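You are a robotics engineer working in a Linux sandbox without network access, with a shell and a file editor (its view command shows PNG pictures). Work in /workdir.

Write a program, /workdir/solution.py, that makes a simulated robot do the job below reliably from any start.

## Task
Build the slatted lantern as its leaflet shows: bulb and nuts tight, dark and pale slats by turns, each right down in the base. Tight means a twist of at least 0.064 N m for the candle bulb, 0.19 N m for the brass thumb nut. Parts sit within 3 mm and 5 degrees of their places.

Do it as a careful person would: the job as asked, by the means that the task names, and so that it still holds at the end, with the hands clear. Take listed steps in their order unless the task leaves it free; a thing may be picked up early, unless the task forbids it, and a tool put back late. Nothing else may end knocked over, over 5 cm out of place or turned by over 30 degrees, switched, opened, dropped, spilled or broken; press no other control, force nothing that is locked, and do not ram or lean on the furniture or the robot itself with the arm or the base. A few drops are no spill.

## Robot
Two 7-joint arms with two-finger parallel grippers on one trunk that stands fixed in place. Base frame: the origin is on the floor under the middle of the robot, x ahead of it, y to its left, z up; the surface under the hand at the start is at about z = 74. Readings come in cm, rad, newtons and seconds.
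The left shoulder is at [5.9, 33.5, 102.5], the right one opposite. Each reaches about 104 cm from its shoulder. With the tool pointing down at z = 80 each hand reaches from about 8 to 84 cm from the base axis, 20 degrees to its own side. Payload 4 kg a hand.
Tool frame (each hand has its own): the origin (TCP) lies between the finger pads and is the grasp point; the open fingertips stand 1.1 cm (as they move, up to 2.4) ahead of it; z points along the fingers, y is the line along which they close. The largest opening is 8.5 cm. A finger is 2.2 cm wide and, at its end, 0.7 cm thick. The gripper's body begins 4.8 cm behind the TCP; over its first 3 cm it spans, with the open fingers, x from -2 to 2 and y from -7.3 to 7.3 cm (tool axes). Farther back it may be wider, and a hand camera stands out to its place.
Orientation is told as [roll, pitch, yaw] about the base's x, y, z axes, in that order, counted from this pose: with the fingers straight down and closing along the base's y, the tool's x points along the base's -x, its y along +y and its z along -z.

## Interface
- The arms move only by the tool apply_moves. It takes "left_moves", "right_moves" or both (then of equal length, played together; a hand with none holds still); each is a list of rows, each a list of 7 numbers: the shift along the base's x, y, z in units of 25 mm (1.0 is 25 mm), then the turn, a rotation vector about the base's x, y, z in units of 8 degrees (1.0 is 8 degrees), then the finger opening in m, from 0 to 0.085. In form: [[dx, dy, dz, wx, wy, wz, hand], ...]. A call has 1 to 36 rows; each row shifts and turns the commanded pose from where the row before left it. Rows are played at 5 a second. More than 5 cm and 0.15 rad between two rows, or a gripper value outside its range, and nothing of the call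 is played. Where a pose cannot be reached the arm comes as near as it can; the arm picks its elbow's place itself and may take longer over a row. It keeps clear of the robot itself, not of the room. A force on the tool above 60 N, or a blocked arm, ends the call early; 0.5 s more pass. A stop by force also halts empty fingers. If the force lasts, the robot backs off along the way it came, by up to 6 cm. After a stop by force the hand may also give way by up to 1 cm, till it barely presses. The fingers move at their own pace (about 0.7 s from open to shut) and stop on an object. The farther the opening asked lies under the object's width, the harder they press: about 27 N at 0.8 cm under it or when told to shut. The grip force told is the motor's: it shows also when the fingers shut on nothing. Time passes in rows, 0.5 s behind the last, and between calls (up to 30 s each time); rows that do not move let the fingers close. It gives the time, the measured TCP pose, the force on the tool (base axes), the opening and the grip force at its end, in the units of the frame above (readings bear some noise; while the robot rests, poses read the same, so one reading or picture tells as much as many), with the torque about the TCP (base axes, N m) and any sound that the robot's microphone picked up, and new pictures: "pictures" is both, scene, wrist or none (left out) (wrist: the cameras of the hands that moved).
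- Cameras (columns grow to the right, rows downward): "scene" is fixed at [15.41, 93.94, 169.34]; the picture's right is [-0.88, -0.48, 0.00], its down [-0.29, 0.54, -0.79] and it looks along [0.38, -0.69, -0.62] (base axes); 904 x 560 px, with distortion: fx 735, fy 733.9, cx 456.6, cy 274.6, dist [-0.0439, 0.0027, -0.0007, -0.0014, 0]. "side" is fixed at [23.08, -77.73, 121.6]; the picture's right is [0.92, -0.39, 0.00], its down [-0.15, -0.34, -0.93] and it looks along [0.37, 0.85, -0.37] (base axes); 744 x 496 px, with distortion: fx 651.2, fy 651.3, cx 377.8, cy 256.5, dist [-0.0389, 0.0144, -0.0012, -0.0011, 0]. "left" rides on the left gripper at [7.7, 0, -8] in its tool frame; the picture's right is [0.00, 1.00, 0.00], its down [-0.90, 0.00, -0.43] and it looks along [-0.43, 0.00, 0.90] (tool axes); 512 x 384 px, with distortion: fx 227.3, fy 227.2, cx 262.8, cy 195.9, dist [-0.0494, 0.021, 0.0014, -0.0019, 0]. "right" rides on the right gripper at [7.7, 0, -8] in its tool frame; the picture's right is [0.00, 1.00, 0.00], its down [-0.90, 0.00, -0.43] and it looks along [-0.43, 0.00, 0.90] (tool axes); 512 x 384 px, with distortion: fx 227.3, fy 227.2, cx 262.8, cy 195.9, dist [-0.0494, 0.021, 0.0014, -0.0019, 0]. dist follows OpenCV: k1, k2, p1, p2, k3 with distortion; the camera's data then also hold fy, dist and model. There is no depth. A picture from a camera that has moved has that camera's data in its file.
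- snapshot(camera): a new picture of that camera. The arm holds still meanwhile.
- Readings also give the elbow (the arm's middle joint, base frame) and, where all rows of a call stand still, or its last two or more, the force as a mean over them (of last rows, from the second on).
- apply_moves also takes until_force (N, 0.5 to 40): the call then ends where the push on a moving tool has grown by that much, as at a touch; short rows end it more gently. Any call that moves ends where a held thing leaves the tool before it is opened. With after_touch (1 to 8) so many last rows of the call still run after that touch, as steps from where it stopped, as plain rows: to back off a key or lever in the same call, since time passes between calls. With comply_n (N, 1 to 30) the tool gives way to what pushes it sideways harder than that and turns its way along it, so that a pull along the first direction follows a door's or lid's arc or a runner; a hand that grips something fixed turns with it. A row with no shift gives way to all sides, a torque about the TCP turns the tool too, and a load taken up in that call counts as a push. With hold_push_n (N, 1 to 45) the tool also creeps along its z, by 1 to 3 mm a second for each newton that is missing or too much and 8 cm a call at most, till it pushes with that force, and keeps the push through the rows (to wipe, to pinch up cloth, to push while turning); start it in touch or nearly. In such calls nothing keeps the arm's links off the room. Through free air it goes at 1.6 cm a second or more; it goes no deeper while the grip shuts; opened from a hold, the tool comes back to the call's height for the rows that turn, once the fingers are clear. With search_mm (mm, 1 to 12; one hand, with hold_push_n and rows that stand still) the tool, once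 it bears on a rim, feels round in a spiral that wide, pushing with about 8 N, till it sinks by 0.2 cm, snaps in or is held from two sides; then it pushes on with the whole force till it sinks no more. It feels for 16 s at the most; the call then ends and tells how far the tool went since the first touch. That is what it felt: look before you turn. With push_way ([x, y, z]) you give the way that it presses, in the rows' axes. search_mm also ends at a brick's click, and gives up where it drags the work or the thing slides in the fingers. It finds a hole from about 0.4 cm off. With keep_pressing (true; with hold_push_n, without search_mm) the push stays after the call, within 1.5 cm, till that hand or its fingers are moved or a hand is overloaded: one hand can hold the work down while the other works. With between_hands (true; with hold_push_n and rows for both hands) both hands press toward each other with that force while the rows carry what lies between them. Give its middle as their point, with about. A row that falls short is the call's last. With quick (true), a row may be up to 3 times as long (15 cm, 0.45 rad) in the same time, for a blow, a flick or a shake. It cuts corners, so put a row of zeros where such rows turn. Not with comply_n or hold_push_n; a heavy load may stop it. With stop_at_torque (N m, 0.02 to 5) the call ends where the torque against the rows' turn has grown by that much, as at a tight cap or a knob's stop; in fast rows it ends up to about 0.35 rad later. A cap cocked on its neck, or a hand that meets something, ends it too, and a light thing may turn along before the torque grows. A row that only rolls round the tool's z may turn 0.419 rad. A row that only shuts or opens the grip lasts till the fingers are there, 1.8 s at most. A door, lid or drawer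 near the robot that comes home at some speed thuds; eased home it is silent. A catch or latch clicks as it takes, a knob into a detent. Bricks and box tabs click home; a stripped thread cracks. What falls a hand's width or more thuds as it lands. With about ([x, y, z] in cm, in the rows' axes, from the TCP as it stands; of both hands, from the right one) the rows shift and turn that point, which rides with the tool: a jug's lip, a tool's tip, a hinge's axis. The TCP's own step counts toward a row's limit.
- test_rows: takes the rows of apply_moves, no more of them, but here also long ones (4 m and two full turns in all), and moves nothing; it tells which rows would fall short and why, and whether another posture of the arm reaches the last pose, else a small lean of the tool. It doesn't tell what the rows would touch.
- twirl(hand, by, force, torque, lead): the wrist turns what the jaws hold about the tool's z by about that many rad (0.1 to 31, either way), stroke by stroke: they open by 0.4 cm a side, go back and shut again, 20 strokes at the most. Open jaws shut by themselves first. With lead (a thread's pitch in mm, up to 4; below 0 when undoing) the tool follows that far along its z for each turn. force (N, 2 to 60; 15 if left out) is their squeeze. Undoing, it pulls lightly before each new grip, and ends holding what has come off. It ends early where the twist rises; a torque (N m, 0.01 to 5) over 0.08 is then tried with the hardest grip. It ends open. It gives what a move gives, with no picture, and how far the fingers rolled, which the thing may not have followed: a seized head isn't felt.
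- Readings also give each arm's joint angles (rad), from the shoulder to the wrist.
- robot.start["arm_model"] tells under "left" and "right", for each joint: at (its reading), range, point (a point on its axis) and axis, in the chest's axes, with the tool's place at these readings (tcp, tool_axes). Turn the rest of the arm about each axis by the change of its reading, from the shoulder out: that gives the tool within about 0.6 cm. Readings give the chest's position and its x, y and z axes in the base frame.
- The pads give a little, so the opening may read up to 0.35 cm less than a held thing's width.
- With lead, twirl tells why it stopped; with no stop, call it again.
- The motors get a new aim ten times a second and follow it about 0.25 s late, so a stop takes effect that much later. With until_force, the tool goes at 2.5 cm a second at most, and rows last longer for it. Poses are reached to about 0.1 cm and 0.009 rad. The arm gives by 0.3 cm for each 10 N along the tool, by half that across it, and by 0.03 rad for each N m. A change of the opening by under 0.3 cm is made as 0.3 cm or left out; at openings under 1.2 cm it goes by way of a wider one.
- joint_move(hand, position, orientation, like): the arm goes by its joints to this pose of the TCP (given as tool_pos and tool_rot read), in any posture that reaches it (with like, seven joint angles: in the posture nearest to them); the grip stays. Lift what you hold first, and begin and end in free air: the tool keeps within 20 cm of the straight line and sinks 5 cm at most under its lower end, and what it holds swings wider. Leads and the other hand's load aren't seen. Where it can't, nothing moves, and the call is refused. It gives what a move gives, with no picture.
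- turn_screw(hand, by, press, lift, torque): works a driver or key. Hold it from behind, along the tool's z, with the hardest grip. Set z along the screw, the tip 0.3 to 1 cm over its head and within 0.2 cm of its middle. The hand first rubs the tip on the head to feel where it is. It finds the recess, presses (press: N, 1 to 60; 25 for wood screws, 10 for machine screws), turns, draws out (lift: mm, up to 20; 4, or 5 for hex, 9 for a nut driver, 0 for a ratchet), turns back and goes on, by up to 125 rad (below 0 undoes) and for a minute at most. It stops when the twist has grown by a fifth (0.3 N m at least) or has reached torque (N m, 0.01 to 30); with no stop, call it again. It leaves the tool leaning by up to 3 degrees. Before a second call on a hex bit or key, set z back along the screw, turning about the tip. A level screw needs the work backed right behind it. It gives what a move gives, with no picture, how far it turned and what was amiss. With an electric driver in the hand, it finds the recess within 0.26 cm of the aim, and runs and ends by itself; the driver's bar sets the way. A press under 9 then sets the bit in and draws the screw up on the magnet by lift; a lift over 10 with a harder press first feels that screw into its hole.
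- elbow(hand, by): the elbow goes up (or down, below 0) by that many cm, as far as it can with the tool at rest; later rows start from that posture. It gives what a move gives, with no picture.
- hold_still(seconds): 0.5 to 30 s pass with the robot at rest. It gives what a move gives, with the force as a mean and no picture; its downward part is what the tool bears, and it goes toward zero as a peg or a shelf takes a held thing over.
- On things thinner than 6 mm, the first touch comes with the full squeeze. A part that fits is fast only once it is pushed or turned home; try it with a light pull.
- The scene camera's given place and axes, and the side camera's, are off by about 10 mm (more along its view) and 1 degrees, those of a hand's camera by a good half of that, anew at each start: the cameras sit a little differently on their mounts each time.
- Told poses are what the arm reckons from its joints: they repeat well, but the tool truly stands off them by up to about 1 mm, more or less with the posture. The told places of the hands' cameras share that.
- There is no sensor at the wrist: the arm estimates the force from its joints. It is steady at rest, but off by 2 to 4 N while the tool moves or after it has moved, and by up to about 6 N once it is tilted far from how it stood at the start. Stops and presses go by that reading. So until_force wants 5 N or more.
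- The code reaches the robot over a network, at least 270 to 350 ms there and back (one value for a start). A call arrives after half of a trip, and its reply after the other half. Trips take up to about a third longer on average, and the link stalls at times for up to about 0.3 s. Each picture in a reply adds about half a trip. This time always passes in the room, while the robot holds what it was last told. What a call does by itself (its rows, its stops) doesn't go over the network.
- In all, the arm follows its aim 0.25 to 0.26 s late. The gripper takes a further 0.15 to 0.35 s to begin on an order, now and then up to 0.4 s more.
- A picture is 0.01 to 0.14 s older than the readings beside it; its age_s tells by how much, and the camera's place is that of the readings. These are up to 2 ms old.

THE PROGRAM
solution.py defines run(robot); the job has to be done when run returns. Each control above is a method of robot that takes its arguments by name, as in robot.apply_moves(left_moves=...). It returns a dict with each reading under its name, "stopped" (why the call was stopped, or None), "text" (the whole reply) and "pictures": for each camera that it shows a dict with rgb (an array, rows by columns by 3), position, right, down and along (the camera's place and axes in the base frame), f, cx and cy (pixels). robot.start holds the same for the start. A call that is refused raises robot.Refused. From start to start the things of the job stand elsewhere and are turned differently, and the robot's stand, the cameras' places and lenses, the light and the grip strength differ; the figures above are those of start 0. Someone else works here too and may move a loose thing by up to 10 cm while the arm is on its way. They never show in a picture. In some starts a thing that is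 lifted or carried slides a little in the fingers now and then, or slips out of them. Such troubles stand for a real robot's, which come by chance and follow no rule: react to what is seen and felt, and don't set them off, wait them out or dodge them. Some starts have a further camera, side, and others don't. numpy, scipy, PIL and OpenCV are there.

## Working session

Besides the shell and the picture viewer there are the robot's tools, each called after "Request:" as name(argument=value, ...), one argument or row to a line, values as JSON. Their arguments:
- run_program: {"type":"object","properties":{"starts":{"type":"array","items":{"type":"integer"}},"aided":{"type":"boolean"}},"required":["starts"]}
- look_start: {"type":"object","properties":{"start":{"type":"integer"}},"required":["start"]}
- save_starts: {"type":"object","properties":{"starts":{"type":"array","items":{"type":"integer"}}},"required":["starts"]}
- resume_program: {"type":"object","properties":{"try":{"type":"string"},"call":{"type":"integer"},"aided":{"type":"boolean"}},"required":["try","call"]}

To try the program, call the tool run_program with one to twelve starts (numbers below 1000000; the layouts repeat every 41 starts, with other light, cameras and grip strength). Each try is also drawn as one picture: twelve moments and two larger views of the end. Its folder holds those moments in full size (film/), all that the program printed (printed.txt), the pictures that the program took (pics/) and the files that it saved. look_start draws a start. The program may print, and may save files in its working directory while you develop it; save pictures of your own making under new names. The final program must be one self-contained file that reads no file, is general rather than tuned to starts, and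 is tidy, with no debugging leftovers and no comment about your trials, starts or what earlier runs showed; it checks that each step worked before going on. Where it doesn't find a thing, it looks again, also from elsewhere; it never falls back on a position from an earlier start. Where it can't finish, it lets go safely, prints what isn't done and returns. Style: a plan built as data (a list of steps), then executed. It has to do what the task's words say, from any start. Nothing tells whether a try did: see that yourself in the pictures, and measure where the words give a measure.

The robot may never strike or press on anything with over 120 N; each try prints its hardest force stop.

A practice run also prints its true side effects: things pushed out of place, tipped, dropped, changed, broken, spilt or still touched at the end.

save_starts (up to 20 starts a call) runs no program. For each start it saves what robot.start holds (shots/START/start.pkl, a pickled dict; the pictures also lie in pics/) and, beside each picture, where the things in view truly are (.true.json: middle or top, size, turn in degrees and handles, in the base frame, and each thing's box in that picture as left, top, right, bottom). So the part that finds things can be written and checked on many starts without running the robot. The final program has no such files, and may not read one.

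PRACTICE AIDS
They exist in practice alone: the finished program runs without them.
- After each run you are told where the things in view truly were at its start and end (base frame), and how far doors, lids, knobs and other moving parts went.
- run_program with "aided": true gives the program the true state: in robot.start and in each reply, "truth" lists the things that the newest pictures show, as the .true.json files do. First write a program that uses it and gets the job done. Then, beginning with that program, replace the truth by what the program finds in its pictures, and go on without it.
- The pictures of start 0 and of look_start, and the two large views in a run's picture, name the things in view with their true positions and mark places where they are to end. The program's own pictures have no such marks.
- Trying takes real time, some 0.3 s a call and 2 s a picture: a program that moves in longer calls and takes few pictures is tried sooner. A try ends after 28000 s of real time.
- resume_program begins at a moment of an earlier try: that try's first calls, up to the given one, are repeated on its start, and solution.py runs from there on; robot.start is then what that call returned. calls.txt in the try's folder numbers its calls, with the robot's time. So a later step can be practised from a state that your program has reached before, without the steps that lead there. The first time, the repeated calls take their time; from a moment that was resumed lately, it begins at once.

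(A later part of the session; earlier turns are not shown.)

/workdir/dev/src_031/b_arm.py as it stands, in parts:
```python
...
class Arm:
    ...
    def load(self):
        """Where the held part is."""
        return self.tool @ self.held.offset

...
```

```bash
cd /workdir/dev; W=330 ./mv.sh 031_start163 725 745; cat mv.sh; cat rs.py
```

```text
725 snap right 206
726 t=2030.9 am r 22 [62.4 -8.68 98.99] yaw -137 lean 35 f [1.2 -2.0 0.9] tq [0.53 0.36 -0.01] op 2.27 sq 0.1 
727 t=2036.3 am r 22 [63.58 -20.71 100.36] yaw 2 lean 67 f [3.5 -5.2 3.4] tq [0.85 0.81 0.58] op 2.27 sq 0.0 
728 snap right 207
729 t=2038.2 am r 1 [63.62 -20.57 100.33] yaw 2 lean 67 f [4.4 -5.3 3.6] tq [0.87 0.75 0.48] op 2.27 sq 0.0 
730 t=2042.0 am r 7 {'uf': 12} [63.58 -20.57 93.39] yaw 1 lean 67 f [2.7 -2.9 2.0] tq [0.73 0.32 0.42] op 2.27 sq 0.0 
731 t=2043.8 am r 1 [63.61 -20.7 93.43] yaw 1 lean 67 f [2.3 -5.0 1.5] tq [0.66 0.19 0.19] op 0.48 sq 30.1 
732 t=2047.0 am r 11 [63.6 -20.52 113.16] yaw 2 lean 67 f [3.9 -3.7 0.3] tq [0.75 0.23 0.38] op 0.48 sq 30.0 
733 t=2052.8 am r 23 [68.24 -9.5 113.18] yaw -135 lean 47 f [1.0 -1.9 1.2] tq [0.29 0.28 0.16] op 0.48 sq 30.5 
734 t=2056.0 am r 23 [70.23 -4.59 113.13] yaw 165 lean 52 f [-0.3 -2.8 -0.3] tq [0.41 0.09 0.01] op 0.48 sq 30.1 right hand out of reach approached as far as the arm can: row 11 (row 11: joint 7 at its end (1 is at the shoulder); short by 0.5 cm and 0.105 rad)
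735 t=2058.0 am l 1 [51.62 5.39 101.06] yaw -15 lean 35 f [-1.5 -1.1 0.8] tq [0.1 0.51 -0.02] op 8.51 sq 0.1 
736 t=2059.2 am r 1 [70.26 -4.59 113.24] yaw 165 lean 52 f [0.3 -1.6 0.7] tq [0.28 0.15 -0.06] op 0.48 sq 30.4 right hand out of reach approached as far as the arm can: row 1 (row 1: joint 7 at its end (1 is at the shoulder); short by 1.9 cm and 0.0 rad)
737 t=2062.3 am l 10 [44.98 44.05 102.95] yaw 30 lean 0 f [-0.8 -1.0 -0.8] tq [0.13 0.33 0.07] op 8.51 sq 0.0 
738 t=2063.5 am r 13 [70.25 -4.61 113.24] yaw 165 lean 52 f [0.6 -2.7 0.1] tq [0.51 0.21 0.19] op 0.48 sq 30.0 right hand out of reach approached as far as the arm can: row 1 (row 1: joint 7 at its end (1 is at the shoulder); short by 0.5 cm and 0.122 rad)
739 t=2064.7 am l 1 [45.07 44. 104.91] yaw 30 lean 0 f [-0.6 -0.7 0.1] tq [0.21 0.17 0.09] op 8.51 sq 0.0 
740 t=2065.8 am r 1 [70.23 -4.6 113.35] yaw 165 lean 52 f [1.5 -2.7 0.2] tq [0.46 0.23 0.22] op 0.48 sq 30.5 right hand out of reach approached as far as the arm can: row 1 (row 1: joint 7 at its end (1 is at the shoulder); short by 1.9 cm and 0.0 rad)
741 t=2067.0 am l 1 [44.94 44.01 102.96] yaw 30 lean 0 f [0.3 -0.3 0.6] tq [0.0 0.34 0.1] op 8.51 sq 0.0 
742 t=2068.3 am r 13 [70.23 -4.6 113.35] yaw 165 lean 52 f [1.9 -2.8 0.5] tq [0.51 0.27 0.26] op 0.48 sq 30.5 right hand out of reach approached as far as the arm can: row 1 (row 1: joint 7 at its end (1 is at the shoulder); short by 0.5 cm and 0.122 rad)
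743 t=2069.4 am l 1 [44.97 44.07 105.07] yaw 30 lean 0 f [0.2 -1.0 -1.3] tq [0.1 0.38 0.12] op 8.51 sq 0.0 
744 t=2070.6 am r 1 [70.17 -4.67 113.46] yaw 165 lean 52 f [0.7 -2.9 0.1] tq [0.52 0.18 0.25] op 0.48 sq 30.1 right hand out of reach approached as far as the arm can: row 1 (row 1: joint 7 at its end (1 is at the shoulder); short by 1.9 cm and 0.0 rad)
745 t=2071.8 am l 1 [44.97 43.96 102.95] yaw 30 lean 0 f [-1.5 0.5 2.0] tq [-0.15 0.1 0.09] op 8.51 sq 0.1 
#!/bin/bash
# mv.sh RUN FROM TO : compact moves
awk -v a=$2 -v b=$3 '$1>=a && $1<=b' /workdir/runs/$1/moves.txt | sed -E 's/apply_moves/am/; s/\[ +/[/g; s/ +\]/]/g; s/  +/ /g; s/ q \[[^]]*\]//; s/stop_at_torque/sat/; s/until_force/uf/; s/; the commanded.*//; s/ \((left|right) hand\)//; s/, / /g' | cut -c1-${W:-200}
# replay of a sight call: python rs.py RUN CALL
exec(open('/workdir/dev/off.py').read())
_d=open('/workdir/dev/dbg.py').read()
exec(_d[_d.index("def pdesc"):_d.index("def extra")]); exec(_d[_d.index("KINDS_ ="):_d.index("class Pk")]); exec(_d[_d.index("def load_cell"):_d.index("def wrapf")])
class Replay:
    def __init__(s,run,pic):
        s.files=sorted(glob.glob(f'/workdir/runs/{run}/pics/*.png'),key=lambda f:int(os.path.basename(f).split('_')[0])); s.files=[f for f in s.files if not os.path.basename(f).startswith('000')]; s.pic=pic; s.shown=[]
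    def snapshot(s,camera):
        f=s.files[s.pic]; s.pic+=1; assert camera in f,(f,camera); s.shown.append(f)
        d=json.load(open(f.replace('.png','.json'))); d['rgb']=np.array(Image.open(f).convert('RGB')); return {'pictures':{camera:d}}
def load_sight(run,n):
    r=Replay(run,0); d=load_sight_raw(run,n,r); r.pic=d['pic']; return d
def load_sight_raw(run,n,r):
    class U(pickle.Unpickler):
        def persistent_load(s,p): return KINDS_[p[1]] if p[0]=='kind' else r
    raw=U(open(f'/workdir/runs/{run}/sight_{n:03d}.pkl','rb')).load(); seen={}
    def mk(o):
        if isinstance(o,dict) and '__cls' in o:
            if id(o) not in seen:
                c=globals()[o['__cls']]; x=seen[id(o)]=c.__new__(c); x.__dict__.update({k:mk(v) for k,v in o.items() if k!='__cls'})
            return seen[id(o)]
        return type(o)(mk(v) for v in o) if type(o) in (list,tuple) else o
    out={k:mk(v) for k,v in raw.items()}; b=out['cell'].bench
    if b is not None and 'stands' not in b.__dict__: b.stands, b.surroundings = b.surroundings[2:], b.surroundings[:2]
    return out
def replay(run,n):
    d=load_sight(run,n); c=d['cell']; arms=[a for a in c.arms if a.side in d['arms']]; was=d['part'].place
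    body=c.sight(d['part'],arms,*d['args'],**d['kw']); return c,d['part'],body,was
def sights(run): return sorted(int(f[-7:-4]) for f in glob.glob(f'/workdir/runs/{run}/sight_*.pkl'))
def prev(run,n): return max(k for k in sights(run) if k<n)
if __name__=='__main__':
    ims=[]
    for a in sys.argv[1:]:
        run,n=a.split(':'); c,part,body,was=replay(run,prev(run,int(n)))
        print(a,part.kind.name,pdesc(part.place),'merit %.2f agr %.2f seen %.2f'%(body.merit(),body.agreement,body.seen),c.robot.shown)
        for v in body.views:
            W=int(os.environ.get('W',512)); c0=v.project(carry(part.place,(0,0,float(os.environ.get('H',part.kind.height/2))))) if W<512 else v.size/2
            lo=np.round(c0-(W/2,W*3/8)).astype(int); S=int(os.environ.get('S',512)); z=S/W
            im=Image.fromarray(v.rgb).crop((*lo,lo[0]+W,lo[1]+W*3//4)).resize((S,S*3//4),Image.BICUBIC); dr=ImageDraw.Draw(im); t=Trace(part.kind,part.place,v,body.solids)
            if len(t.points):
                for p in (t.laid(part.place)[1]+.5-lo)*z: dr.rectangle([p[0]-.5,p[1]-.5,p[0]+.5,p[1]+.5],fill=(255,0,0))
            dr.text((3,3),a,fill=(255,255,0)); ims.append(im)
    sheet(ims,'rs.png',int(os.environ.get('C',2)))
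```

```bash
cd /workdir/dev; W=260 ./mv.sh 031_start128 684 716;  W=260 ./mv.sh 031_start128 786 822; export OMP_NUM_THREADS=1; H=9 W=200 S=380 C=4 python rs.py 031_start128:690 031_start128:697 031_start128:707 031_start128:715 2>&1 | tail -3
```

```text
684 t=1881.0 am r 3 [67.83 0.3 110.8] yaw -1 lean 35 f [-0.6 1.3 -1.6] tq [0.01 -0.22 -0.12] op 0.48 sq 27.3 
685 snap left 195
686 snap right 196
687 t=1884.6 am r 1 [68.07 0.28 110.69] yaw -1 lean 35 f [-0.1 1.1 -1.3] tq [0.03 -0.15 -0.12] op 0.48 sq 27.7 
688 t=1885.8 am r 1 [68.06 0.36 110.85] yaw -1 lean 35 f [1.0 0.6 -2.8] tq [0.09 -0.1 -0.04] op 0.48 sq 27.0 
689 t=1891.9 am r 24 {'uf': 8} [68.12 0.35 102.97] yaw -1 lean 35 f [0.0 0.7 -0.8] tq [0.02 -0.01 0.07] op 0.51 sq 27.2 
690 t=1897.8 am r 23 {'uf': 8} [68.07 0.32 94.75] yaw -1 lean 35 f [-1.9 -0.5 4.1] tq [-0.15 -0.1 -0.11] op 0.51 sq 27.0 
691 snap left 197
692 snap right 198
693 t=1902.7 am r 8 [68.07 0.34 109.58] yaw -1 lean 34 f [0.6 1.4 -3.2] tq [-0.08 -0.2 -0.06] op 0.51 sq 27.1 
694 snap left 199
695 snap right 200
696 t=1910.9 am r 24 {'uf': 8} [68.1 0.32 102.32] yaw -1 lean 35 f [0.3 1.1 0.3] tq [-0.17 0.0 -0.1] op 0.51 sq 27.5 
697 t=1917.2 am r 24 {'uf': 8} [68.08 0.31 94.78] yaw -1 lean 35 f [0.2 -0.4 0.4] tq [0.08 -0.05 0.03] op 0.51 sq 27.7 stopped in row 23: the force on the tool changed by as much as was asked
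698 snap left 201
699 snap right 202
700 t=1921.5 am r 7 [68.03 0.35 108.31] yaw -1 lean 35 f [-0.2 -0.5 -2.3] tq [0.19 -0.27 0.05] op 0.48 sq 27.9 
701 snap left 203
702 snap right 204
703 t=1924.5 am r 1 [68.08 0.44 108.32] yaw -1 lean 34 f [-0.9 -0.2 -2.4] tq [-0.03 -0.28 0.04] op 0.51 sq 27.3 
704 t=1925.7 am r 1 [68.09 0.42 108.51] yaw -1 lean 35 f [-1.1 -0.7 -2.0] tq [-0.03 -0.05 0.05] op 0.51 sq 27.2 
705 t=1926.9 am r 1 [67.96 0.44 108.34] yaw -1 lean 35 f [-0.3 0.4 -1.9] tq [-0.11 -0.21 -0.04] op 0.51 sq 27.4 
706 t=1932.9 am r 24 {'uf': 8} [67.95 0.39 101.09] yaw -1 lean 35 f [-0.4 -0.4 -1.2] tq [-0.05 -0.13 -0.02] op 0.51 sq 27.6 
707 t=1936.9 am r 24 {'uf': 8} [68.05 0.31 94.87] yaw -1 lean 35 f [-0.8 -2.1 0.4] tq [-0.22 -0.3 -0.01] op 0.51 sq 27.2 stopped in row 14: the force on the tool changed by as much as was asked
708 snap left 205
709 snap right 206
710 t=1941.1 am r 7 [67.95 0.48 107.56] yaw -1 lean 35 f [0.6 -0.9 -3.5] tq [-0.07 -0.25 0.0] op 0.51 sq 27.3 
711 snap left 207
712 snap right 208
713 t=1944.1 am r 1 [68.13 0.15 107.65] yaw -1 lean 34 f [0.9 0.9 -2.3] tq [-0.13 -0.18 -0.11] op 0.51 sq 27.0 
714 t=1950.1 am r 24 {'uf': 8} [68.19 0.15 100.33] yaw -1 lean 34 f [-0.9 -0.9 -0.1] tq [0.23 -0.18 0.22] op 0.48 sq 27.2 
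715 t=1953.8 am r 24 {'uf': 8} [68.14 0.17 94.95] yaw -1 lean 34 f [1.0 0.1 -1.1] tq [-0.03 -0.08 0.28] op 0.51 sq 27.7 stopped in row 13: the force on the tool changed by as much as was asked
716 snap left 209
786 t=2097.5 am l 1 [50.81 1. 109.81] yaw -120 lean 27 f [-0.5 1.5 0.7] tq [-0.26 -0.15 0.22] op 1.34 sq 0.0 
787 t=2099.5 am l 3 {'uf': 12} [50.19 -0.03 107.62] yaw -120 lean 27 f [1.6 2.4 0.1] tq [-0.42 0.22 0.33] op 1.34 sq 0.1 
788 t=2101.1 am l 1 [50.21 -0.01 107.63] yaw -120 lean 27 f [2.0 1.7 -0.1] tq [-0.37 0.25 0.37] op 0.48 sq 27.1 
789 t=2102.6 am r 1 [47.22 -5.31 109.84] yaw -120 lean 30 f [-0.6 -1.5 -1.4] tq [0.27 -0.09 -0.01] op 1.41 sq 0.1 
790 t=2104.0 am r 2 [45.46 -8.39 115.93] yaw -120 lean 30 f [0.3 0.2 -1.5] tq [0.11 -0.16 -0.14] op 1.41 sq 0.1 
791 t=2108.0 am r 15 [45. -43.99 103.05] yaw -30 lean 0 f [0.1 0.9 -0.6] tq [-0.07 0.0 -0.11] op 1.41 sq 0.1 
792 t=2110.5 am l 6 [50.01 0.11 107.61] yaw -90 lean 30 f [0.4 1.5 0.3] tq [-0.34 -0.1 0.14] op 0.48 sq 27.5 
793 snap left 240
794 t=2114.7 am r 11 [49.98 -10.75 117.86] yaw -90 lean 25 f [0.1 -1.6 -0.9] tq [0.13 -0.01 -0.06] op 1.41 sq 0.0 
795 snap left 241
796 snap right 242
797 t=2118.0 am r 1 [49.98 -9.57 115.63] yaw -90 lean 23 f [-1.0 -1.1 -0.1] tq [0.17 -0.22 -0.16] op 1.41 sq 0.1 
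798 snap left 243
799 snap right 244
800 t=2121.6 am r 1 [49.82 -8.86 114.25] yaw -91 lean 22 f [0.0 -1.3 -1.3] tq [0.17 -0.09 -0.16] op 1.41 sq 0.0 
801 t=2123.6 am r 3 {'uf': 12} [49.92 -7.8 111.95] yaw -90 lean 22 f [0.7 0.5 0.3] tq [-0.14 0.06 -0.04] op 1.41 sq 0.1 
802 t=2125.3 am r 1 [49.94 -7.83 111.98] yaw -90 lean 22 f [0.8 0.5 0.3] tq [-0.15 0.1 -0.04] op 0.0 sq 24.5 
803 t=2126.9 am r 1 [49.94 -7.83 111.98] yaw -90 lean 22 f [0.8 0.5 0.4] tq [-0.14 0.07 -0.06] op 0.99 sq 0.0 
804 t=2128.3 am r 2 [49.99 -10.53 118.4] yaw -90 lean 22 f [0.5 -1.4 -0.2] tq [0.17 0.09 -0.04] op 0.99 sq 0.1 
805 t=2129.5 am l 1 [49.99 0.13 109.54] yaw -90 lean 30 f [-1.0 0.7 -0.7] tq [-0.42 -0.17 0.38] op 0.48 sq 27.3 
806 t=2130.7 am r 1 [49.95 -10.53 120.36] yaw -90 lean 22 f [0.2 -1.1 -1.2] tq [0.2 0.01 -0.12] op 0.99 sq 0.2 
807 t=2134.0 am r 11 [45. -43.98 103.05] yaw -30 lean 0 f [1.0 0.9 -1.3] tq [-0.18 0.16 0.0] op 0.99 sq 0.0 
808 t=2135.5 am l 1 [50.09 0.28 107.68] yaw -90 lean 30 f [1.1 1.2 -1.1] tq [-0.3 0.13 0.05] op 0.48 sq 27.4 
809 snap left 245
810 t=2140.7 am r 11 [49.97 -10.43 118.33] yaw -90 lean 23 f [0.9 0.0 -1.3] tq [-0.08 0.06 -0.01] op 1.41 sq 0.1 
811 snap left 246
812 snap right 247
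813 t=2143.9 am r 1 [49.97 -9.25 115.8] yaw -90 lean 23 f [-0.1 -0.8 -1.3] tq [0.1 0.03 -0.02] op 1.41 sq 0.0 
814 snap left 248
815 snap right 249
816 t=2147.1 am r 1 [50.09 -8.62 114.35] yaw -90 lean 22 f [0.1 -0.5 -0.4] tq [0.05 0.0 -0.06] op 1.41 sq 0.1 
817 t=2149.1 am r 3 {'uf': 12} [49.96 -7.77 111.95] yaw -90 lean 22 f [0.5 -0.8 -0.1] tq [0.08 -0.03 -0.05] op 1.41 sq 0.0 
818 t=2150.7 am r 1 [49.98 -7.8 111.98] yaw -90 lean 22 f [0.5 -0.8 -0.4] tq [0.08 0.0 -0.05] op 0.0 sq 24.1 
819 t=2152.3 am r 1 [49.98 -7.8 111.98] yaw -90 lean 22 f [0.6 -0.7 -0.4] tq [0.09 -0.01 -0.05] op 0.99 sq 0.1 
820 t=2154.4 am r 2 [50.04 -10.33 118.45] yaw -90 lean 22 f [-0.9 -0.6 -1.5] tq [0.03 -0.21 -0.14] op 0.99 sq 0.1 
821 t=2155.6 am l 1 [50.1 0.25 109.58] yaw -90 lean 30 f [0.9 0.4 -1.4] tq [-0.36 0.04 0.07] op 0.48 sq 27.7 
822 t=2156.8 am r 1 [50.04 -10.26 120.32] yaw -90 lean 22 f [0.5 0.1 -0.9] tq [-0.13 -0.06 -0.04] op 0.99 sq 0.0 
031_start128:697 pale slat [68.8   0.22 92.09] ax [0.3 0.1] tilt 0.3 hd -1.1 merit 0.70 agr 0.70 seen 1.53 ['/workdir/runs/031_start128/pics/747_left.png', '/workdir/runs/031_start128/pics/748_right.png']
031_start128:707 pale slat [68.81  0.18 92.07] ax [0.1 0.4] tilt 0.4 hd -1.5 merit 0.67 agr 0.67 seen 1.53 ['/workdir/runs/031_start128/pics/755_left.png', '/workdir/runs/031_start128/pics/756_right.png']
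031_start128:715 pale slat [68.82  0.2  92.06] ax [-0.3  0.8] tilt 0.9 hd -0.8 merit 0.69 agr 0.69 seen 1.53 ['/workdir/runs/031_start128/pics/765_left.png', '/workdir/runs/031_start128/pics/766_right.png']
```

```bash
cd /workdir/dev; cat src/c_kit.py; cat src/e_view.py
```

```text
# ----------------------------------------------------------------------------------------------
# The kit. A part's frame has its origin in the middle of its foot and z along its axis; the
# lantern's frame has its origin in the middle of the base's top face.
# ----------------------------------------------------------------------------------------------

PITCH = 5.8                                 # rods and slots stand this far from the middle
BASE_HEIGHT, SOCKET_TOP, ROD_TIP = 2.4, 3.0, 14.8
FRAME_FOOT, FRAME_TOP = 13.0, 14.0
MAT_THICKNESS = 1.1
LEAD_IN = 0.7                               # the length of the tapered end of a slat or a rod
QUARTERS = [turn(k * math.pi / 2 * Z) for k in range(4)]
CORNERS = [(q @ (PITCH, PITCH, 0))[:2] for q in QUARTERS]

# Colours against the mat's: the range of log lightness, of log red over blue and of log green over both.
MAT = ((-0.7, 0.3), (-0.12, 0.06), (-0.03, 0.03))
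WOOD = ((-0.45, 0.45), (0.24, 0.46), (-0.022, 0.024))
BRASS = ((-0.9, 0.6), (0.25, 1.2), (0.06, 0.4))
BLACK = ((-1.4, -0.45), (-0.02, 0.17), (-0.07, 0.03))
WHITE = ((-0.7, 0.45), (0.08, 0.23), (-0.03, 0.012))
CREAM = ((-0.2, 0.55), (0.07, 0.34), (0.004, 0.055))
DARK = ((-0.95, -0.22), (0.22, 0.5), (-0.1, -0.015))
PALE = ((-0.6, 0.3), (0.25, 0.48), (0.008, 0.06))


@dataclass(eq=False)
class Kind:
    name: str
    height: float
    solids: list
    colour: tuple
    holes: list = ()                        # their mouths, which look darker than the face round them
    spins: int = 24                         # turns about its axis that leave it the same
    tilts: tuple = (0,)                     # at which it may come to rest, in degrees
    rests: tuple = (0,)                     # at which it may be set down on the mat
    raised: float = 0.4                     # how far above the mat it may be kept
    stand: list = ()                        # what it is kept on
    holds: list = ()                        # height of a grip, how far the fingertips pass it, and width
    leans: tuple = (0, 5, 10, 15, 20, 30, 45, -10, -20, -30, -45)
    side_holds: list = ()                   # for a part that does not stand as it should; the best first
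    reversible: bool = False                # whether its ends are alike
    white_foot: float = 0.0                 # up to this height it is paler than its colour
    taper: tuple = (0, 0, 0)                # the share of its width and thickness that its foot lacks

    @lru_cache(None)
    def skin(self):
        return np.vstack([solid.skin(0.8) for solid in self.solids])

    @lru_cache(None)
    def core(self):
        """Points inside it that can be made out from all sides."""
        bulk = max(solid.half.prod() for solid in self.solids)
        inner = [Solid(solid.form, solid.place, np.maximum(solid.half - 0.6, 0.01)).skin(1.3)
                 for solid in self.solids if solid.half.prod() > 0.25 * bulk]
        return np.unique(np.round(np.vstack(inner) * 2) / 2, axis=0)

    def tapered(self, points):
        return points * (1 - np.outer(np.clip(1 - points[:, 2] / LEAD_IN, 0, 1), self.taper))

    def tinted(self):
        """Points that show its colour."""
        return self.core()[self.core()[:, 2] >= self.white_foot] if self.white_foot else self.core()


def mouths(radius, *heights):
    return [rod(radius, z, z) for z in heights]


def slot_mouth(x, y, z):
    return box((x - 0.38, x + 0.38), (y - 1.33, y + 1.33), (z, z))


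def slot_mouths(z):
    return [slot_mouth(PITCH, y, z).at(pose(axes=q)) for q in QUARTERS for y in (-1.9, 1.9)]


SLAT_SHAPE = dict(height=17.7,
                  solids=[box((-1.2, 1.2), (-0.25, 0.25), (0, 15.5)), box((-1.6, 1.6), (-0.25, 0.25), (15.5, 17.7))],
                  taper=(0.17, 0.3, 0), spins=2, tilts=(0, 90), rests=(90,),
                  holds=[(17.3, 0.9, 0.5), (17.5, 0.3, 0.5)], leans=(15, 25, 35, 45, 55, 59, 63, 67),
                  side_holds=[(h, 0.9, w) for h in (9.5, 11.5, 7.5, 5.5, 13.5, 3.5, 1.5) for w in (0.5, 2.4)]
                  + [(16.6, 0.9, 3.2), (16.6, 0.9, 0.5)])
COLLAR = Kind("brass collar", 1.4, [rod(2.83, 0, 1.38, bore=2.62)], BRASS, mouths(1.35, 0.22),
              tilts=(0, 20, 180), rests=(0, 180),
              holds=[(0.9, 0.75, 5.66)], side_holds=[(0.7, 1.0, 5.66), (0.7, 0.2, 5.66)])
BULB = Kind("candle bulb", 8.6, [rod(0.62, 0.1, 2.2), rod(1.72, 1.4, 8.6, form="egg")], CREAM,
            tilts=(0, 45, 82, 98), rests=(98,), white_foot=3.5,
            holds=[(5.3, 1.1, 3.45)], leans=(0,),
            side_holds=[(5.0, 1.1, 3.45), (0.6, 0.5, 1.35), (5.0, 0.5, 3.45), (4.2, 0.5, 3.45), (5.8, 0.5, 3.45),
                        (0.2, 0.4, 1.35), (6.8, 0.5, 3.35), (3.2, 0.5, 3.35), (-0.3, 0.4, 1.35)])
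SHADE = Kind("opal shade", 11.0, [rod(2.5, 0, 11)], WHITE, mouths(2.22, 0, 11),
             tilts=(0, 90), rests=(0, 90), reversible=True,
             holds=[(9.8, 1.2, 5.0)], side_holds=[(h, 1.1, 5.0) for h in (4.5, 3, 1.3)])
SLEEVE = Kind("corner sleeve", 13.0, [rod(0.79, 0, 13)], BLACK, mouths(0.38, 0, 13),
              tilts=(0, 90), rests=(0, 90), reversible=True, stand=[rod(0.4, 0, 3.5)],
              holds=[(11.8, 1.2, 1.55)], leans=(0, 10, 20, 30, 40, 50),
              side_holds=[(h, 1.0, 1.55) for h in (6.5, 5, 3.5, 2, 0.7)])
FRAME = Kind("top frame", 1.0, [box((4, 7.5), (-7.5, 4), (0, 1)).at(pose(axes=q)) for q in QUARTERS], WOOD,
             slot_mouths(1) + [rod(0.38, 1, 1, x, y) for x, y in CORNERS], spins=4, raised=1.5,
             stand=[box((4.8, 6.8), (-8.8, 8.8), (-1.2, 0)).at(pose(axes=q)) for q in QUARTERS],
             holds=[(0.5, 1.0, 3.5), (0.6, 0.4, 3.5)], leans=(0, 10, 20, 30, -10, -20, -30),
             side_holds=[(0.5, 1.0, 3.5)])
NUT = Kind("thumb nut", 1.6, [rod(0.58, 0, 0.5), rod(1.18, 0.5, 1.6)], BRASS, mouths(0.32, 0, 1.6),
           tilts=(0, 38, 90, 140, 180), rests=(0, 90, 180),
           holds=[(1.05, 0.7, 2.4)], side_holds=[(1.05, 0.7, 2.4), (1.05, 0.2, 2.4)])
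DARK_SLAT = Kind("dark slat", colour=DARK, **SLAT_SHAPE)
PALE_SLAT = Kind("pale slat", colour=PALE, **SLAT_SHAPE)
SLATS = (DARK_SLAT, PALE_SLAT)
KIT = {FRAME: 1, SLEEVE: 4, DARK_SLAT: 4, PALE_SLAT: 4, SHADE: 1, COLLAR: 1, BULB: 1, NUT: 4}
BASE = Kind("base", 0.0, [box((-7.5, 7.5), (-7.5, 7.5), (-BASE_HEIGHT, 0)), rod(1.2, 0, SOCKET_TOP)]
            + [rod(0.3, 0, ROD_TIP, x, y) for x, y in CORNERS], WOOD,
            slot_mouths(0) + mouths(0.73, SOCKET_TOP), spins=4)
RACK = Kind("slat rack", 3.25, [box((-10, 10), (-2.2, 2.2), (0, 3.25))], WOOD, spins=2)
SLOT_DEPTH = 2.85
RACK_SLOTS = [pose((x, 0, RACK.height - SLOT_DEPTH), QUARTERS[1]) for x in (-7.5, -2.5, 2.5, 7.5)]
HOLDER = Kind("bulb holder", 2.2, [box((-2, 2), (-2, 2), (0, 2.2))], WOOD, mouths(0.7, 2.2), spins=4)
FINGERS = Kind("open fingers", 0.0, [solid for s in (-1, 1) for solid in (
    box((-1.08, 0.85), (s * 4.25, s * 4.4), (-2.7, 1.0)), box((0, 1.08), (s * 4.415, s * 4.91), (-2.7, 0.7)))], WOOD)
CLEATS = [box((7.5, 8.7), (-4.2, 4.2), (-BASE_HEIGHT, -1.2)).at(pose(axes=q)) for q in QUARTERS]


@dataclass(eq=False)
class Part:
    kind: Kind
    place: np.ndarray
    merit: float = 1.0                      # how well the pictures agreed with it
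    seat: np.ndarray = None                 # where it belongs, once it is there for good

    def solids(self):
        return [solid.at(self.place) for solid in self.kind.solids]

    def middle(self):
        return carry(self.place, (0, 0, self.kind.height / 2))


@dataclass
class Hold:
    """A part in a hand, with its pose in the tool's frame."""
    part: Part
    offset: np.ndarray
    width: float
    interim: bool = False                   # whether the other hand is to take it over


@dataclass
class Bench:
    """All that is known about the things on the table."""
    floor: float = 75.0                     # the mat's top; the table is at about 74
    lantern: np.ndarray = None
    mat: Solid = None
    area: tuple = None                      # where loose parts are looked for
    surroundings: list = field(default_factory=list)        # the table and what rises behind it
    stands: list = field(default_factory=list)              # what the sleeves and the frame are kept on
    fixtures: list = field(default_factory=list)
    parts: list = field(default_factory=list)

    def things(self, *without):
        """The solids that stand on the mat."""
        cleats = [] if self.lantern is None else [solid.at(self.lantern) for solid in CLEATS]
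        return cleats + [solid for part in self.fixtures + self.parts if part not in without for solid in part.solids()]

    def solids(self, *without):
        return [self.mat, *self.surroundings, *self.stands, *self.things(*without)]

    def all(self, kind):
        return [part for part in self.fixtures + self.parts if part.kind is kind]

    def fitted(self, *kinds):
        return [part for part in self.parts if part.kind in kinds and part.seat is not None]

    def loose(self, *kinds):
        return [part for part in self.parts if part.kind in kinds and part.seat is None]

    def surrounds(self, part):
        """Whether a part is on or in the lantern."""
        return np.abs(carry(inverse(self.lantern), part.middle())[:2]).max() < 7.5

    def shift_mat(self, shift, swing):
        """Takes the mat as shifted with all that is on it, and the lantern as swung between its cleats as well."""
        slide = pose(shift)
        twist = slide @ turned(np.eye(4), swing * Z, self.lantern[:3, 3])
        self.mat, self.stands = self.mat.at(slide), [solid.at(slide) for solid in self.stands]
        self.lantern = twist @ self.lantern
        for part in self.fixtures + self.parts:
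            move = twist if part.kind is BASE or part in self.fitted(*KIT) else slide
            part.place, part.seat = move @ part.place, None if part.seat is None else move @ part.seat

    def ceiling(self):
        """The height above which the way is free."""
        return self.floor + 20.0


# ----------------------------------------------------------------------------------------------
# Pictures, and fitting the known shapes to their edges
# ----------------------------------------------------------------------------------------------

POOR_MERIT, FAIR_MERIT, GOOD_MERIT = 0.25, 0.36, 0.55
FIXED = (1e-3,) * 3 + (1e-5,) * 3
TONE_MIX = np.array([[0.33, 0.34, 0.33], [0.9, -0.9, 0], [0.45, 0.45, -0.9]], np.float32)
SHADE_MIX = np.array([[0.33, 0.34, 0.33], [1, 0, -1], [-0.5, 1, -0.5]], np.float32)


def remembered(method):
    """Keeps a method's results for as long as its object lives."""
    def recall(self, *key):
        if (method, key) not in self.known:
            self.known[method, key] = method(self, *key)
        return self.known[method, key]
    return recall


class View:
    """A picture, the pose of its camera, and the solids that stood in front of it."""

    def __init__(self, picture, lens_error=np.eye(4), screens=()):
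        self.rgb, self.screens = np.ascontiguousarray(picture["rgb"]), list(screens)
        self.focal = np.array([picture["f"], picture.get("fy", picture["f"])], float)
        self.centre = np.array([picture["cx"], picture["cy"]], float)
        self.distortion = np.array(picture.get("dist", np.zeros(5)), float)
        axes = np.column_stack([picture["right"], picture["down"], picture["along"]])
        self.told = pose(picture["position"], Rotation.from_matrix(axes).as_matrix())
        self.place = self.told @ lens_error
        self.size = np.array(self.rgb.shape[1::-1])
        self.tones = cv2.GaussianBlur(self.rgb.astype(np.float32) @ TONE_MIX.T, (0, 0), 0.6)
        across, down = (cv2.Sobel(self.tones, -1, *order) / 8 for order in ((1, 0), (0, 1)))
        energy = (across ** 2 + down ** 2).sum(2)
        self.grain = 1.0 + math.sqrt(np.percentile(energy, 40))
        lean = np.dstack([(across ** 2 - down ** 2).sum(2), 2 * (across * down).sum(2)])
        self.edges = cv2.GaussianBlur(lean / (energy + (2.5 * self.grain) ** 2)[..., None], (0, 0), 0.7)
        self.white, self.known = np.full(3, 150.0), {}

    @property
    def eye(self):
        return self.place[:3, 3]

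    def project(self, points):
        local = (points - self.eye) @ self.place[:3, :3]
        depth = np.maximum(local[..., 2], 1e-3)
        x, y = np.clip(local[..., 0] / depth, -2, 2), np.clip(local[..., 1] / depth, -2, 2)
        k1, k2, p1, p2, k3 = self.distortion
        r2 = x * x + y * y
        scale = 1 + r2 * (k1 + r2 * (k2 + r2 * k3)) * (r2 < 3) + 2 * (p1 * y + p2 * x)
        return np.stack([x * scale + p2 * r2, y * scale + p1 * r2], -1) * self.focal + self.centre

    def rays(self, pixels):
        flat = cv2.undistortPoints(((pixels - self.centre) / self.focal).reshape(-1, 1, 2), np.eye(3), self.distortion)
        return unit(np.column_stack([flat[:, 0], np.ones(len(flat))]) @ self.place[:3, :3].T)

    def sees(self, points, solids=(), screened=True):
        pixels = self.project(points)
        seen = ((pixels > 4) & (pixels < self.size - 5)).all(1)
        if not seen.any():
            return seen
        ways = unit(points - self.eye)
        middle = unit(ways[seen].mean(0))
        spread = math.acos(min((ways[seen] @ middle).min(), 1))
        for solid in [*self.screens, *solids] if screened else solids:
            to_solid = solid.place[:3, 3] - self.eye
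            far, size = length(to_solid), length(solid.half)
            if far < size or math.acos(np.clip(to_solid @ middle / far, -1, 1)) < spread + math.asin(size / far):
                seen &= ~solid.blocks(self.eye, points)
        return seen

    @cached_property
    def clear(self):
        """1 where the picture is not taken up by the robot itself, else 0."""
        columns, rows = np.meshgrid(*(np.arange(2, n, 4.0) - 0.5 for n in self.size))
        points = self.eye + 100 * self.rays(np.dstack([columns, rows]))
        hidden = np.any([solid.blocks(self.eye, points, -0.15) for solid in self.screens] + [points[:, 0] * 0], 0)
        return cv2.resize(1 - hidden.reshape(rows.shape).astype(np.float32), tuple(self.size))

    @cached_property
    def shades(self):
        """Each pixel's colour against the mat's."""
        return np.log((cv2.GaussianBlur(self.rgb.astype(np.float32), (0, 0), 0.8) + 8) / (self.white + 8)) @ SHADE_MIX.T

    @remembered
    def likeness(self, colour):
        """How well each pixel agrees with a colour, beside whether it counts."""
        low, high = np.transpose(colour)
        outside = np.maximum(np.maximum(low - self.shades, self.shades - high), 0) / (0.12, 0.035, 0.008)
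        return np.dstack([np.exp(-(outside ** 2).sum(2)) * self.clear, self.clear]).astype(np.float32)


def sample(image, pixels):
    """An image's values at some pixels."""
    flat = pixels.reshape(-1, 2).astype(np.float32)
    table = np.resize(flat, (len(flat) // 1000 + 1, 1000, 2))
    values = cv2.remap(image, table, None, cv2.INTER_LINEAR, borderMode=cv2.BORDER_CONSTANT)
    return values.reshape(-1, *image.shape[2:])[:len(flat)].reshape(*pixels.shape[:-1], *image.shape[2:])


class Trace:
    """The edges of a thing that a view ought to show, as points in the thing's frame."""

    def __init__(self, kind, place, view, solids, pixels_apart=3.0):
        self.view = view
        eye = carry(inverse(place), view.eye)
        spacing = pixels_apart * length(eye - kind.height / 2 * Z) / view.focal[0]
        pieces = []
        for piece in [*kind.solids, *kind.holes]:
            points, along, inward, contour = piece.outline(eye, spacing)
            hole = piece.half[2] == 0
            keep = contour if hole else np.ones(len(points), bool)
            for other in kind.solids:
                if other is not piece:
                    keep = keep & ~other.blocks(eye, points) & (hole | (other.distance(points) > 0.01))
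            foreshortened = np.linalg.norm(np.cross(along, unit(points - eye)), axis=1)
            darker = contour & (kind.colour in (BLACK, DARK) or hole and kind is not COLLAR)
            pieces.append(np.column_stack([kind.tapered(points), along, inward,
                                           np.where(contour, 1, 0.3) * foreshortened, darker])[keep])
        pieces = np.vstack(pieces)
        self.whole = pieces[:, 9].sum()
        pieces = pieces[view.sees(carry(place, pieces[:, :3]), solids, kind is not FINGERS)]
        self.points, self.along, self.inward = pieces[:, :3], pieces[:, 3:6], pieces[:, 6:9]
        self.weight, self.darker = pieces[:, 9], pieces[:, 10] > 0

    def laid(self, place):
        """The edge points in the room and in the picture, and the edges' outward normals in the picture."""
        points = carry(place, self.points)
        probes = 0.01 * np.stack([0 * points, self.along, self.inward]) @ place[:3, :3].T
        pixels, ahead, inside = self.view.project(points + probes)
        normals = unit(ahead - pixels)[:, ::-1] * (1, -1)
        return points, pixels, normals * np.where(((inside - pixels) * normals).sum(1) > 0, -1, 1)[:, None]

    def match(self, pixels, normals, reach):
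        """How far the nearest fitting edge lies along each normal, and how sure that is."""
        steps = np.arange(-reach - 1, reach + 1.01, 0.5)
        beside = normals[:, None, None, ::-1] * (1, -1) * np.array([-1.2, 0, 1.2])[:, None]
        probes = pixels[:, None, None] + steps[:, None, None] * normals[:, None, None] + beside
        tones = sample(self.view.tones, probes).mean(2)
        slope = tones[:, 2:] - tones[:, :-2]
        strength = np.linalg.norm(slope, axis=2) * np.where(self.darker[:, None] & (slope[..., 0] < 0), 0.25, 1)
        before, here, after = strength[:, :-2], strength[:, 1:-1], strength[:, 2:]
        appeal = np.sqrt(here) * ((here >= before) & (here > after)) * np.exp(-0.7 * (steps[2:-2] / reach) ** 2)
        pick = np.arange(len(pixels)), appeal.argmax(1)
        before, here, after = before[pick], here[pick], after[pick]
        between = np.clip((after - before) / np.maximum(2 * here - before - after, 1e-6), -1, 1)
        offset = steps[2:-2][pick[1]] + 0.25 * between
        return offset, (appeal[pick] > 0) * here ** 4 / (here ** 4 + (2 * self.view.grain) ** 4)


def traces(kind, place, views, solids, pixels_apart=3.0):
    middle = carry(place, [kind.height / 2 * Z])
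    near = [view for view in views if (np.abs(view.project(middle) - view.size / 2) < view.size * 0.9).all()]
    return [t for t in (Trace(kind, place, view, solids, pixels_apart) for view in near) if len(t.points) >= 4]


def scan(kind, place, shifts, views, solids):
    """How well the pictures' edges agree with a thing at each of some shifts from a pose."""
    total, weight = np.zeros(len(shifts)), 6.0
    for trace in traces(kind, place, views, solids, 5.0):
        some = slice(None, None, len(trace.points) // 50 + 1)
        points, _, normals = (values[some] for values in trace.laid(place))
        wanted = np.column_stack([normals[:, 0] ** 2 - normals[:, 1] ** 2, 2 * normals[:, 0] * normals[:, 1]])
        found = sample(trace.view.edges, trace.view.project(points + shifts[:, None]))
        total += np.maximum((found * wanted).sum(2), -0.2) @ trace.weight[some]
        weight += trace.weight[some].sum()
    return total / weight


@dataclass(eq=False)
class Body:
    """A thing to be fitted. The slack is how far it may shift and turn in the pivot's frame."""
    kind: Kind
    place: np.ndarray
    views: list
    solids: list                            # what may hide it
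    slack: tuple = FIXED
    pivot: np.ndarray = None
    agreement: float = 0.0                  # the share of the expected edges that is there
    seen: float = 0.0                       # how many whole outlines the pictures ought to show

    def merit(self):
        share = colour_share(self.kind, self.place, self.views, self.solids)
        return self.agreement * min(1, self.seen + 0.4) * min(1, 0.2 + 2 * share)

    def is_there(self):
        return self.agreement > 0.55 or self.merit() > POOR_MERIT


def fit(bodies, rigs=(), reaches=(3, 2, 1.5, 1.5)):
    """Moves things, and the cameras of each rig alike, till the things' edges lie on the pictures'.

    A rig is a pair of views and their slack. Each thing may look a little larger or smaller than its model."""
    found = [(n, trace) for n, body in enumerate(bodies)
             for trace in traces(body.kind, body.place, body.views, body.solids)]
    pivots = [pose(carry(b.place, b.kind.height / 2 * Z)) if b.pivot is None else b.pivot for b in bodies]
    slacks = [(*b.slack, 0.06 / np.ptp(b.kind.skin(), axis=0).max()) for b in bodies]
    slacks += [(*slack, 1) for _, slack in rigs]
    prior = np.diag(1 / np.square(np.ravel(slacks)))
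    change, moves = np.zeros(len(prior)), [np.eye(4)] * (len(bodies) + len(rigs))
    first = {thing: thing.place for thing in [*bodies, *(view for views, _ in rigs for view in views)]}

    def levers(frame, points, pull):
        pull = pull @ frame[:3, :3]
        return np.hstack([pull, np.cross(carry(inverse(frame), points), pull)])

    for reach in reaches if found else ():
        terms = []
        for n, trace in found:
            points, pixels, normals = trace.laid(bodies[n].place)
            offset, sure = trace.match(pixels, normals, reach)
            pull = ((trace.view.project(points + 0.01 * np.eye(3)[:, None]) - pixels) * normals).sum(2).T / 0.01
            slope = np.zeros((len(points), len(moves), 7))
            slope[:, n, :6] = levers(shifted(pivots[n], pivots[n][:3, :3] @ moves[n][:3, 3]), points, pull)
            slope[:, n, 6] = ((points - carry(bodies[n].place, bodies[n].kind.height / 2 * Z)) * pull).sum(1)
            for m, (views, _) in enumerate(rigs, len(bodies)):
                slope[:, m, :6] = -levers(trace.view.place, points, pull) * (trace.view in views)
            terms.append((slope.reshape(len(points), -1), offset, sure * trace.weight, np.full(len(points), n)))
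        slopes, offsets, weights, owners = (np.concatenate(values) for values in zip(*terms))
        step = np.zeros(len(change))
        for scale in np.array([1, 0.6, 0.4, 0.35]) * reach:
            trust = weights / (1 + ((offsets - slopes @ step) / scale) ** 2) ** 2
            step = np.linalg.solve(slopes.T @ (slopes * trust[:, None]) + prior,
                                   slopes.T @ (trust * offsets) - prior @ change)
        change = change + step
        change[6::7] = 0
        moves = [pose(c[:3], turn(c[3:6])) for c in change.reshape(-1, 7)]
        hits = weights * np.exp(-((offsets - slopes @ step) / 0.9) ** 2)
        for n, body in enumerate(bodies):
            body.place = pivots[n] @ moves[n] @ inverse(pivots[n]) @ first[body]
            body.agreement = hits[owners == n].sum() / (sum(t.weight.sum() for m, t in found if m == n) + 3)
            body.seen = sum(t.weight.sum() / t.whole for m, t in found if m == n)
        for (views, _), move in zip(rigs, moves[len(bodies):]):
            for view in views:
                view.place = first[view] @ move


def refit(body, shifts, swings=((0, 0, 0),)):
    """Fits a thing that has most likely stayed, but may have moved by some shift and swing in its pivot's frame."""
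    pivot, rough = pose(carry(body.place, body.kind.height / 2 * Z)) if body.pivot is None else body.pivot, []
    shifts = shifts @ pivot[:3, :3].T
    doubt = np.linalg.norm(shifts * (0.06, 0.06, 0.015), axis=1)
    for swing in swings:
        place = turned(body.place, pivot[:3, :3] @ swing, pivot[:3, 3])
        scores = scan(body.kind, place, shifts, body.views, body.solids) - doubt
        rough.append((scores.max(), shifted(place, shifts[scores.argmax()])))
    rival = replace(body, place=max(rough, key=lambda item: item[0])[1])
    for each in body, rival:
        fit([each], reaches=(5, 3, 2, 1.5))
    return rival if rival.merit() > 1.05 * body.merit() + 0.02 else body


def grid(x, y, z, step):
    """Shifts up to a bound along each axis."""
    return np.array(list(product(*(np.arange(-bound, bound + step / 2, step) for bound in (x, y, z)))))


def colour_share(kind, place, views, solids):
    """The share of a thing's visible body that has its colour."""
    points = carry(place, kind.tinted())
    votes = sum(view.sees(points + 0.6 * unit(view.eye - points), solids)
                @ sample(view.likeness(kind.colour), view.project(points)) for view in views)
    return votes[0] / (votes[1] + 0.5)


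def calibrate(views):
    """The error of a hand camera's mount that makes the features of its pictures meet in the room."""
    sift, features, pairs = cv2.SIFT_create(1500, contrastThreshold=0.02), [], []
    for view in views:
        grey = cv2.cvtColor(view.rgb, cv2.COLOR_RGB2GRAY)
        keys, looks = sift.detectAndCompute(cv2.resize(grey, None, fx=1.5, fy=1.5, interpolation=cv2.INTER_CUBIC), None)
        pixels = (np.array([key.pt for key in keys]).reshape(-1, 2) + 0.25) / 1.5 - 0.5
        features.append((view.rays(pixels) @ view.place[:3, :3], looks))

    def misses(error, pairs):
        mount, result = pose(error[:3], turn(error[3:])), []
        for a, b, ways_a, ways_b in pairs:
            a, b = a.told @ mount, b.told @ mount
            plane = unit(np.cross(b[:3, 3] - a[:3, 3], ways_a @ a[:3, :3].T))
            result.append((plane * (ways_b @ b[:3, :3].T)).sum(1) * views[0].focal[0])
        return np.concatenate(result)

    for (a, (ways_a, looks_a)), (b, (ways_b, looks_b)) in combinations(zip(views, features), 2):
        matches = np.array([(m.queryIdx, m.trainIdx) for m, second in cv2.BFMatcher().knnMatch(looks_a, looks_b, k=2)
                            if m.distance < 0.75 * second.distance]).reshape(-1, 2)
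        if len(matches) >= 8 and length(a.eye - b.eye) > 3:
            ways_a, ways_b = ways_a[matches[:, 0]], ways_b[matches[:, 1]]
            moved = np.linalg.norm(ways_a - ways_b, axis=1) > 0.02
            good = moved & (np.abs(misses(np.zeros(6), [(a, b, ways_a, ways_b)])) < 12)
            pairs.append((a, b, ways_a[good], ways_b[good]))
    if sum(len(pair[2]) for pair in pairs) < 60:
        raise Trouble("the pictures have too little in common to calibrate a hand camera")
    error, usual = np.zeros(6), np.array([0.6, 0.6, 0.6, 0.012, 0.012, 0.012])
    for scale in (2, 0.6, 0.3):
        error = least_squares(lambda e: np.append(misses(e, pairs), 0.15 * e / usual), error,
                              loss="cauchy", f_scale=scale, x_scale=usual).x
    return pose(error[:3], turn(error[3:]))
```

```bash
cd /workdir/dev; export OMP_NUM_THREADS=1; python rs.py 031_start128:692 031_start128:699 031_start128:717 2>&1 | tail -3; awk '$1>=725 && $1<=745' ../runs/031_start163/moves.txt | grep -o "^[0-9]* \|q \[[^]]*\]" | paste -sd' ' | sed 's/\] /]\n/g'; python - <<'E'
import pickle
d=pickle.load(open('/workdir/shots/0/start.pkl','rb')) if __import__('os').path.exists('/workdir/shots/0/start.pkl') else None
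print(d and d['arm_model']['right'])
E
```

```text
031_start128:692 pale slat [70.89  0.2  76.98] ax [-4.5 -0.2] tilt 4.5 hd -0.5 merit 0.22 agr 0.44 seen 0.57 ['/workdir/runs/031_start128/pics/744_left.png', '/workdir/runs/031_start128/pics/745_right.png']
031_start128:699 pale slat [70.81 -0.14 78.68] ax [-5.   1.3] tilt 5.1 hd -1.6 merit 0.16 agr 0.36 seen 0.82 ['/workdir/runs/031_start128/pics/752_left.png', '/workdir/runs/031_start128/pics/753_right.png']
031_start128:717 pale slat [68.93  0.01 79.51] ax [-0.4  0.5] tilt 0.6 hd -0.9 merit 0.40 agr 0.45 seen 0.71 ['/workdir/runs/031_start128/pics/770_left.png', '/workdir/runs/031_start128/pics/771_right.png']
725  726  q [0.53, 0.36, -0.01]
q [ 0.35  0.42 -0.1   1.71  0.2   0.41  0.16]
727  q [0.85, 0.81, 0.58]
q [ 1.33  1.12  1.65  2.27  0.73 -0.87  1.59]
728  729  q [0.87, 0.75, 0.48]
q [ 1.33  1.12  1.65  2.27  0.73 -0.85  1.57]
730  q [0.73, 0.32, 0.42]
q [ 1.29  1.31  1.52  2.31  0.51 -0.95  1.59]
731  q [0.66, 0.19, 0.19]
q [ 1.28  1.31  1.52  2.31  0.51 -0.95  1.59]
732  q [0.75, 0.23, 0.38]
q [ 1.51  0.77  1.8   2.08  1.23 -0.56  1.37]
733  q [0.29, 0.28, 0.16]
q [ 0.9   0.64  1.33  1.44  1.73 -1.25 -1.8 ]
734  q [0.41, 0.09, 0.01]
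q [ 0.59  0.78  1.11  1.12  1.55 -1.56 -3.06]
735  q [0.1, 0.51, -0.02]
q [ 0.02  0.36 -0.85  1.88  0.99  0.68  1.94]
736  q [0.28, 0.15, -0.06]
q [ 0.58  0.76  1.05  1.12  1.6  -1.53 -3.06]
737  q [0.13, 0.33, 0.07]
q [-0.94  0.39 -0.93  1.6   0.32  1.32  2.58]
738  q [0.51, 0.21, 0.19]
q [ 0.58  0.76  1.05  1.12  1.6  -1.53 -3.06]
739  q [0.21, 0.17, 0.09]
q [-0.93  0.38 -0.94  1.55  0.3   1.38  2.59]
740  q [0.46, 0.23, 0.22]
q [ 0.57  0.76  1.05  1.11  1.6  -1.53 -3.07]
741  q [0.0, 0.34, 0.1]
q [-0.93  0.39 -0.93  1.6   0.32  1.32  2.58]
742  q [0.51, 0.27, 0.26]
q [ 0.57  0.76  1.05  1.11  1.6  -1.53 -3.07]
743  q [0.1, 0.38, 0.12]
q [-0.94  0.37 -0.93  1.55  0.3   1.38  2.6 ]
744  q [0.52, 0.18, 0.25]
q [ 0.58  0.76  1.05  1.11  1.6  -1.53 -3.07]
745  q [-0.15, 0.1, 0.09]
q [-0.94  0.4  -0.95  1.59  0.33  1.32  2.57]
{'at': [-0.41347, 0.54611, -1.11701, 1.37357, 0.48677, 1.51337, 2.47208], 'range': [[-3.05433, 3.05433], [-2.19911, 2.19911], [-3.05433, 3.05433], [0.03491, 2.53073], [-3.05433, 3.05433], [-2.04204, 2.04204], [-3.05433, 3.05433]], 'point': [[6.0, -33.0, -12.84], [5.78, -33.49, 0.0], [15.53, -38.47, 17.98], [25.2, -42.4, 36.25], [41.2, -29.06, 35.39], [49.49, -22.49, 34.8], [49.51, -22.47, 18.05]], 'axis': [[0.0, 0.0, 1.0], [0.4018, 0.9157, 0.0], [-0.4756, 0.2087, -0.8546], [-0.5272, 0.7101, 0.4667], [-0.7837, -0.6186, 0.0558], [-0.6195, 0.785, -0.0003], [-0.0014, -0.0007, 1.0]], 'slides': [False, False, False, False, False, False, False], 'tcp': [49.53, -22.46, 3.85], 'tool_axes': [[-1.0, 0.0013, -0.0014], [0.0013, 1.0, 0.0007], [0.0014, 0.0007, -1.0]]}
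```

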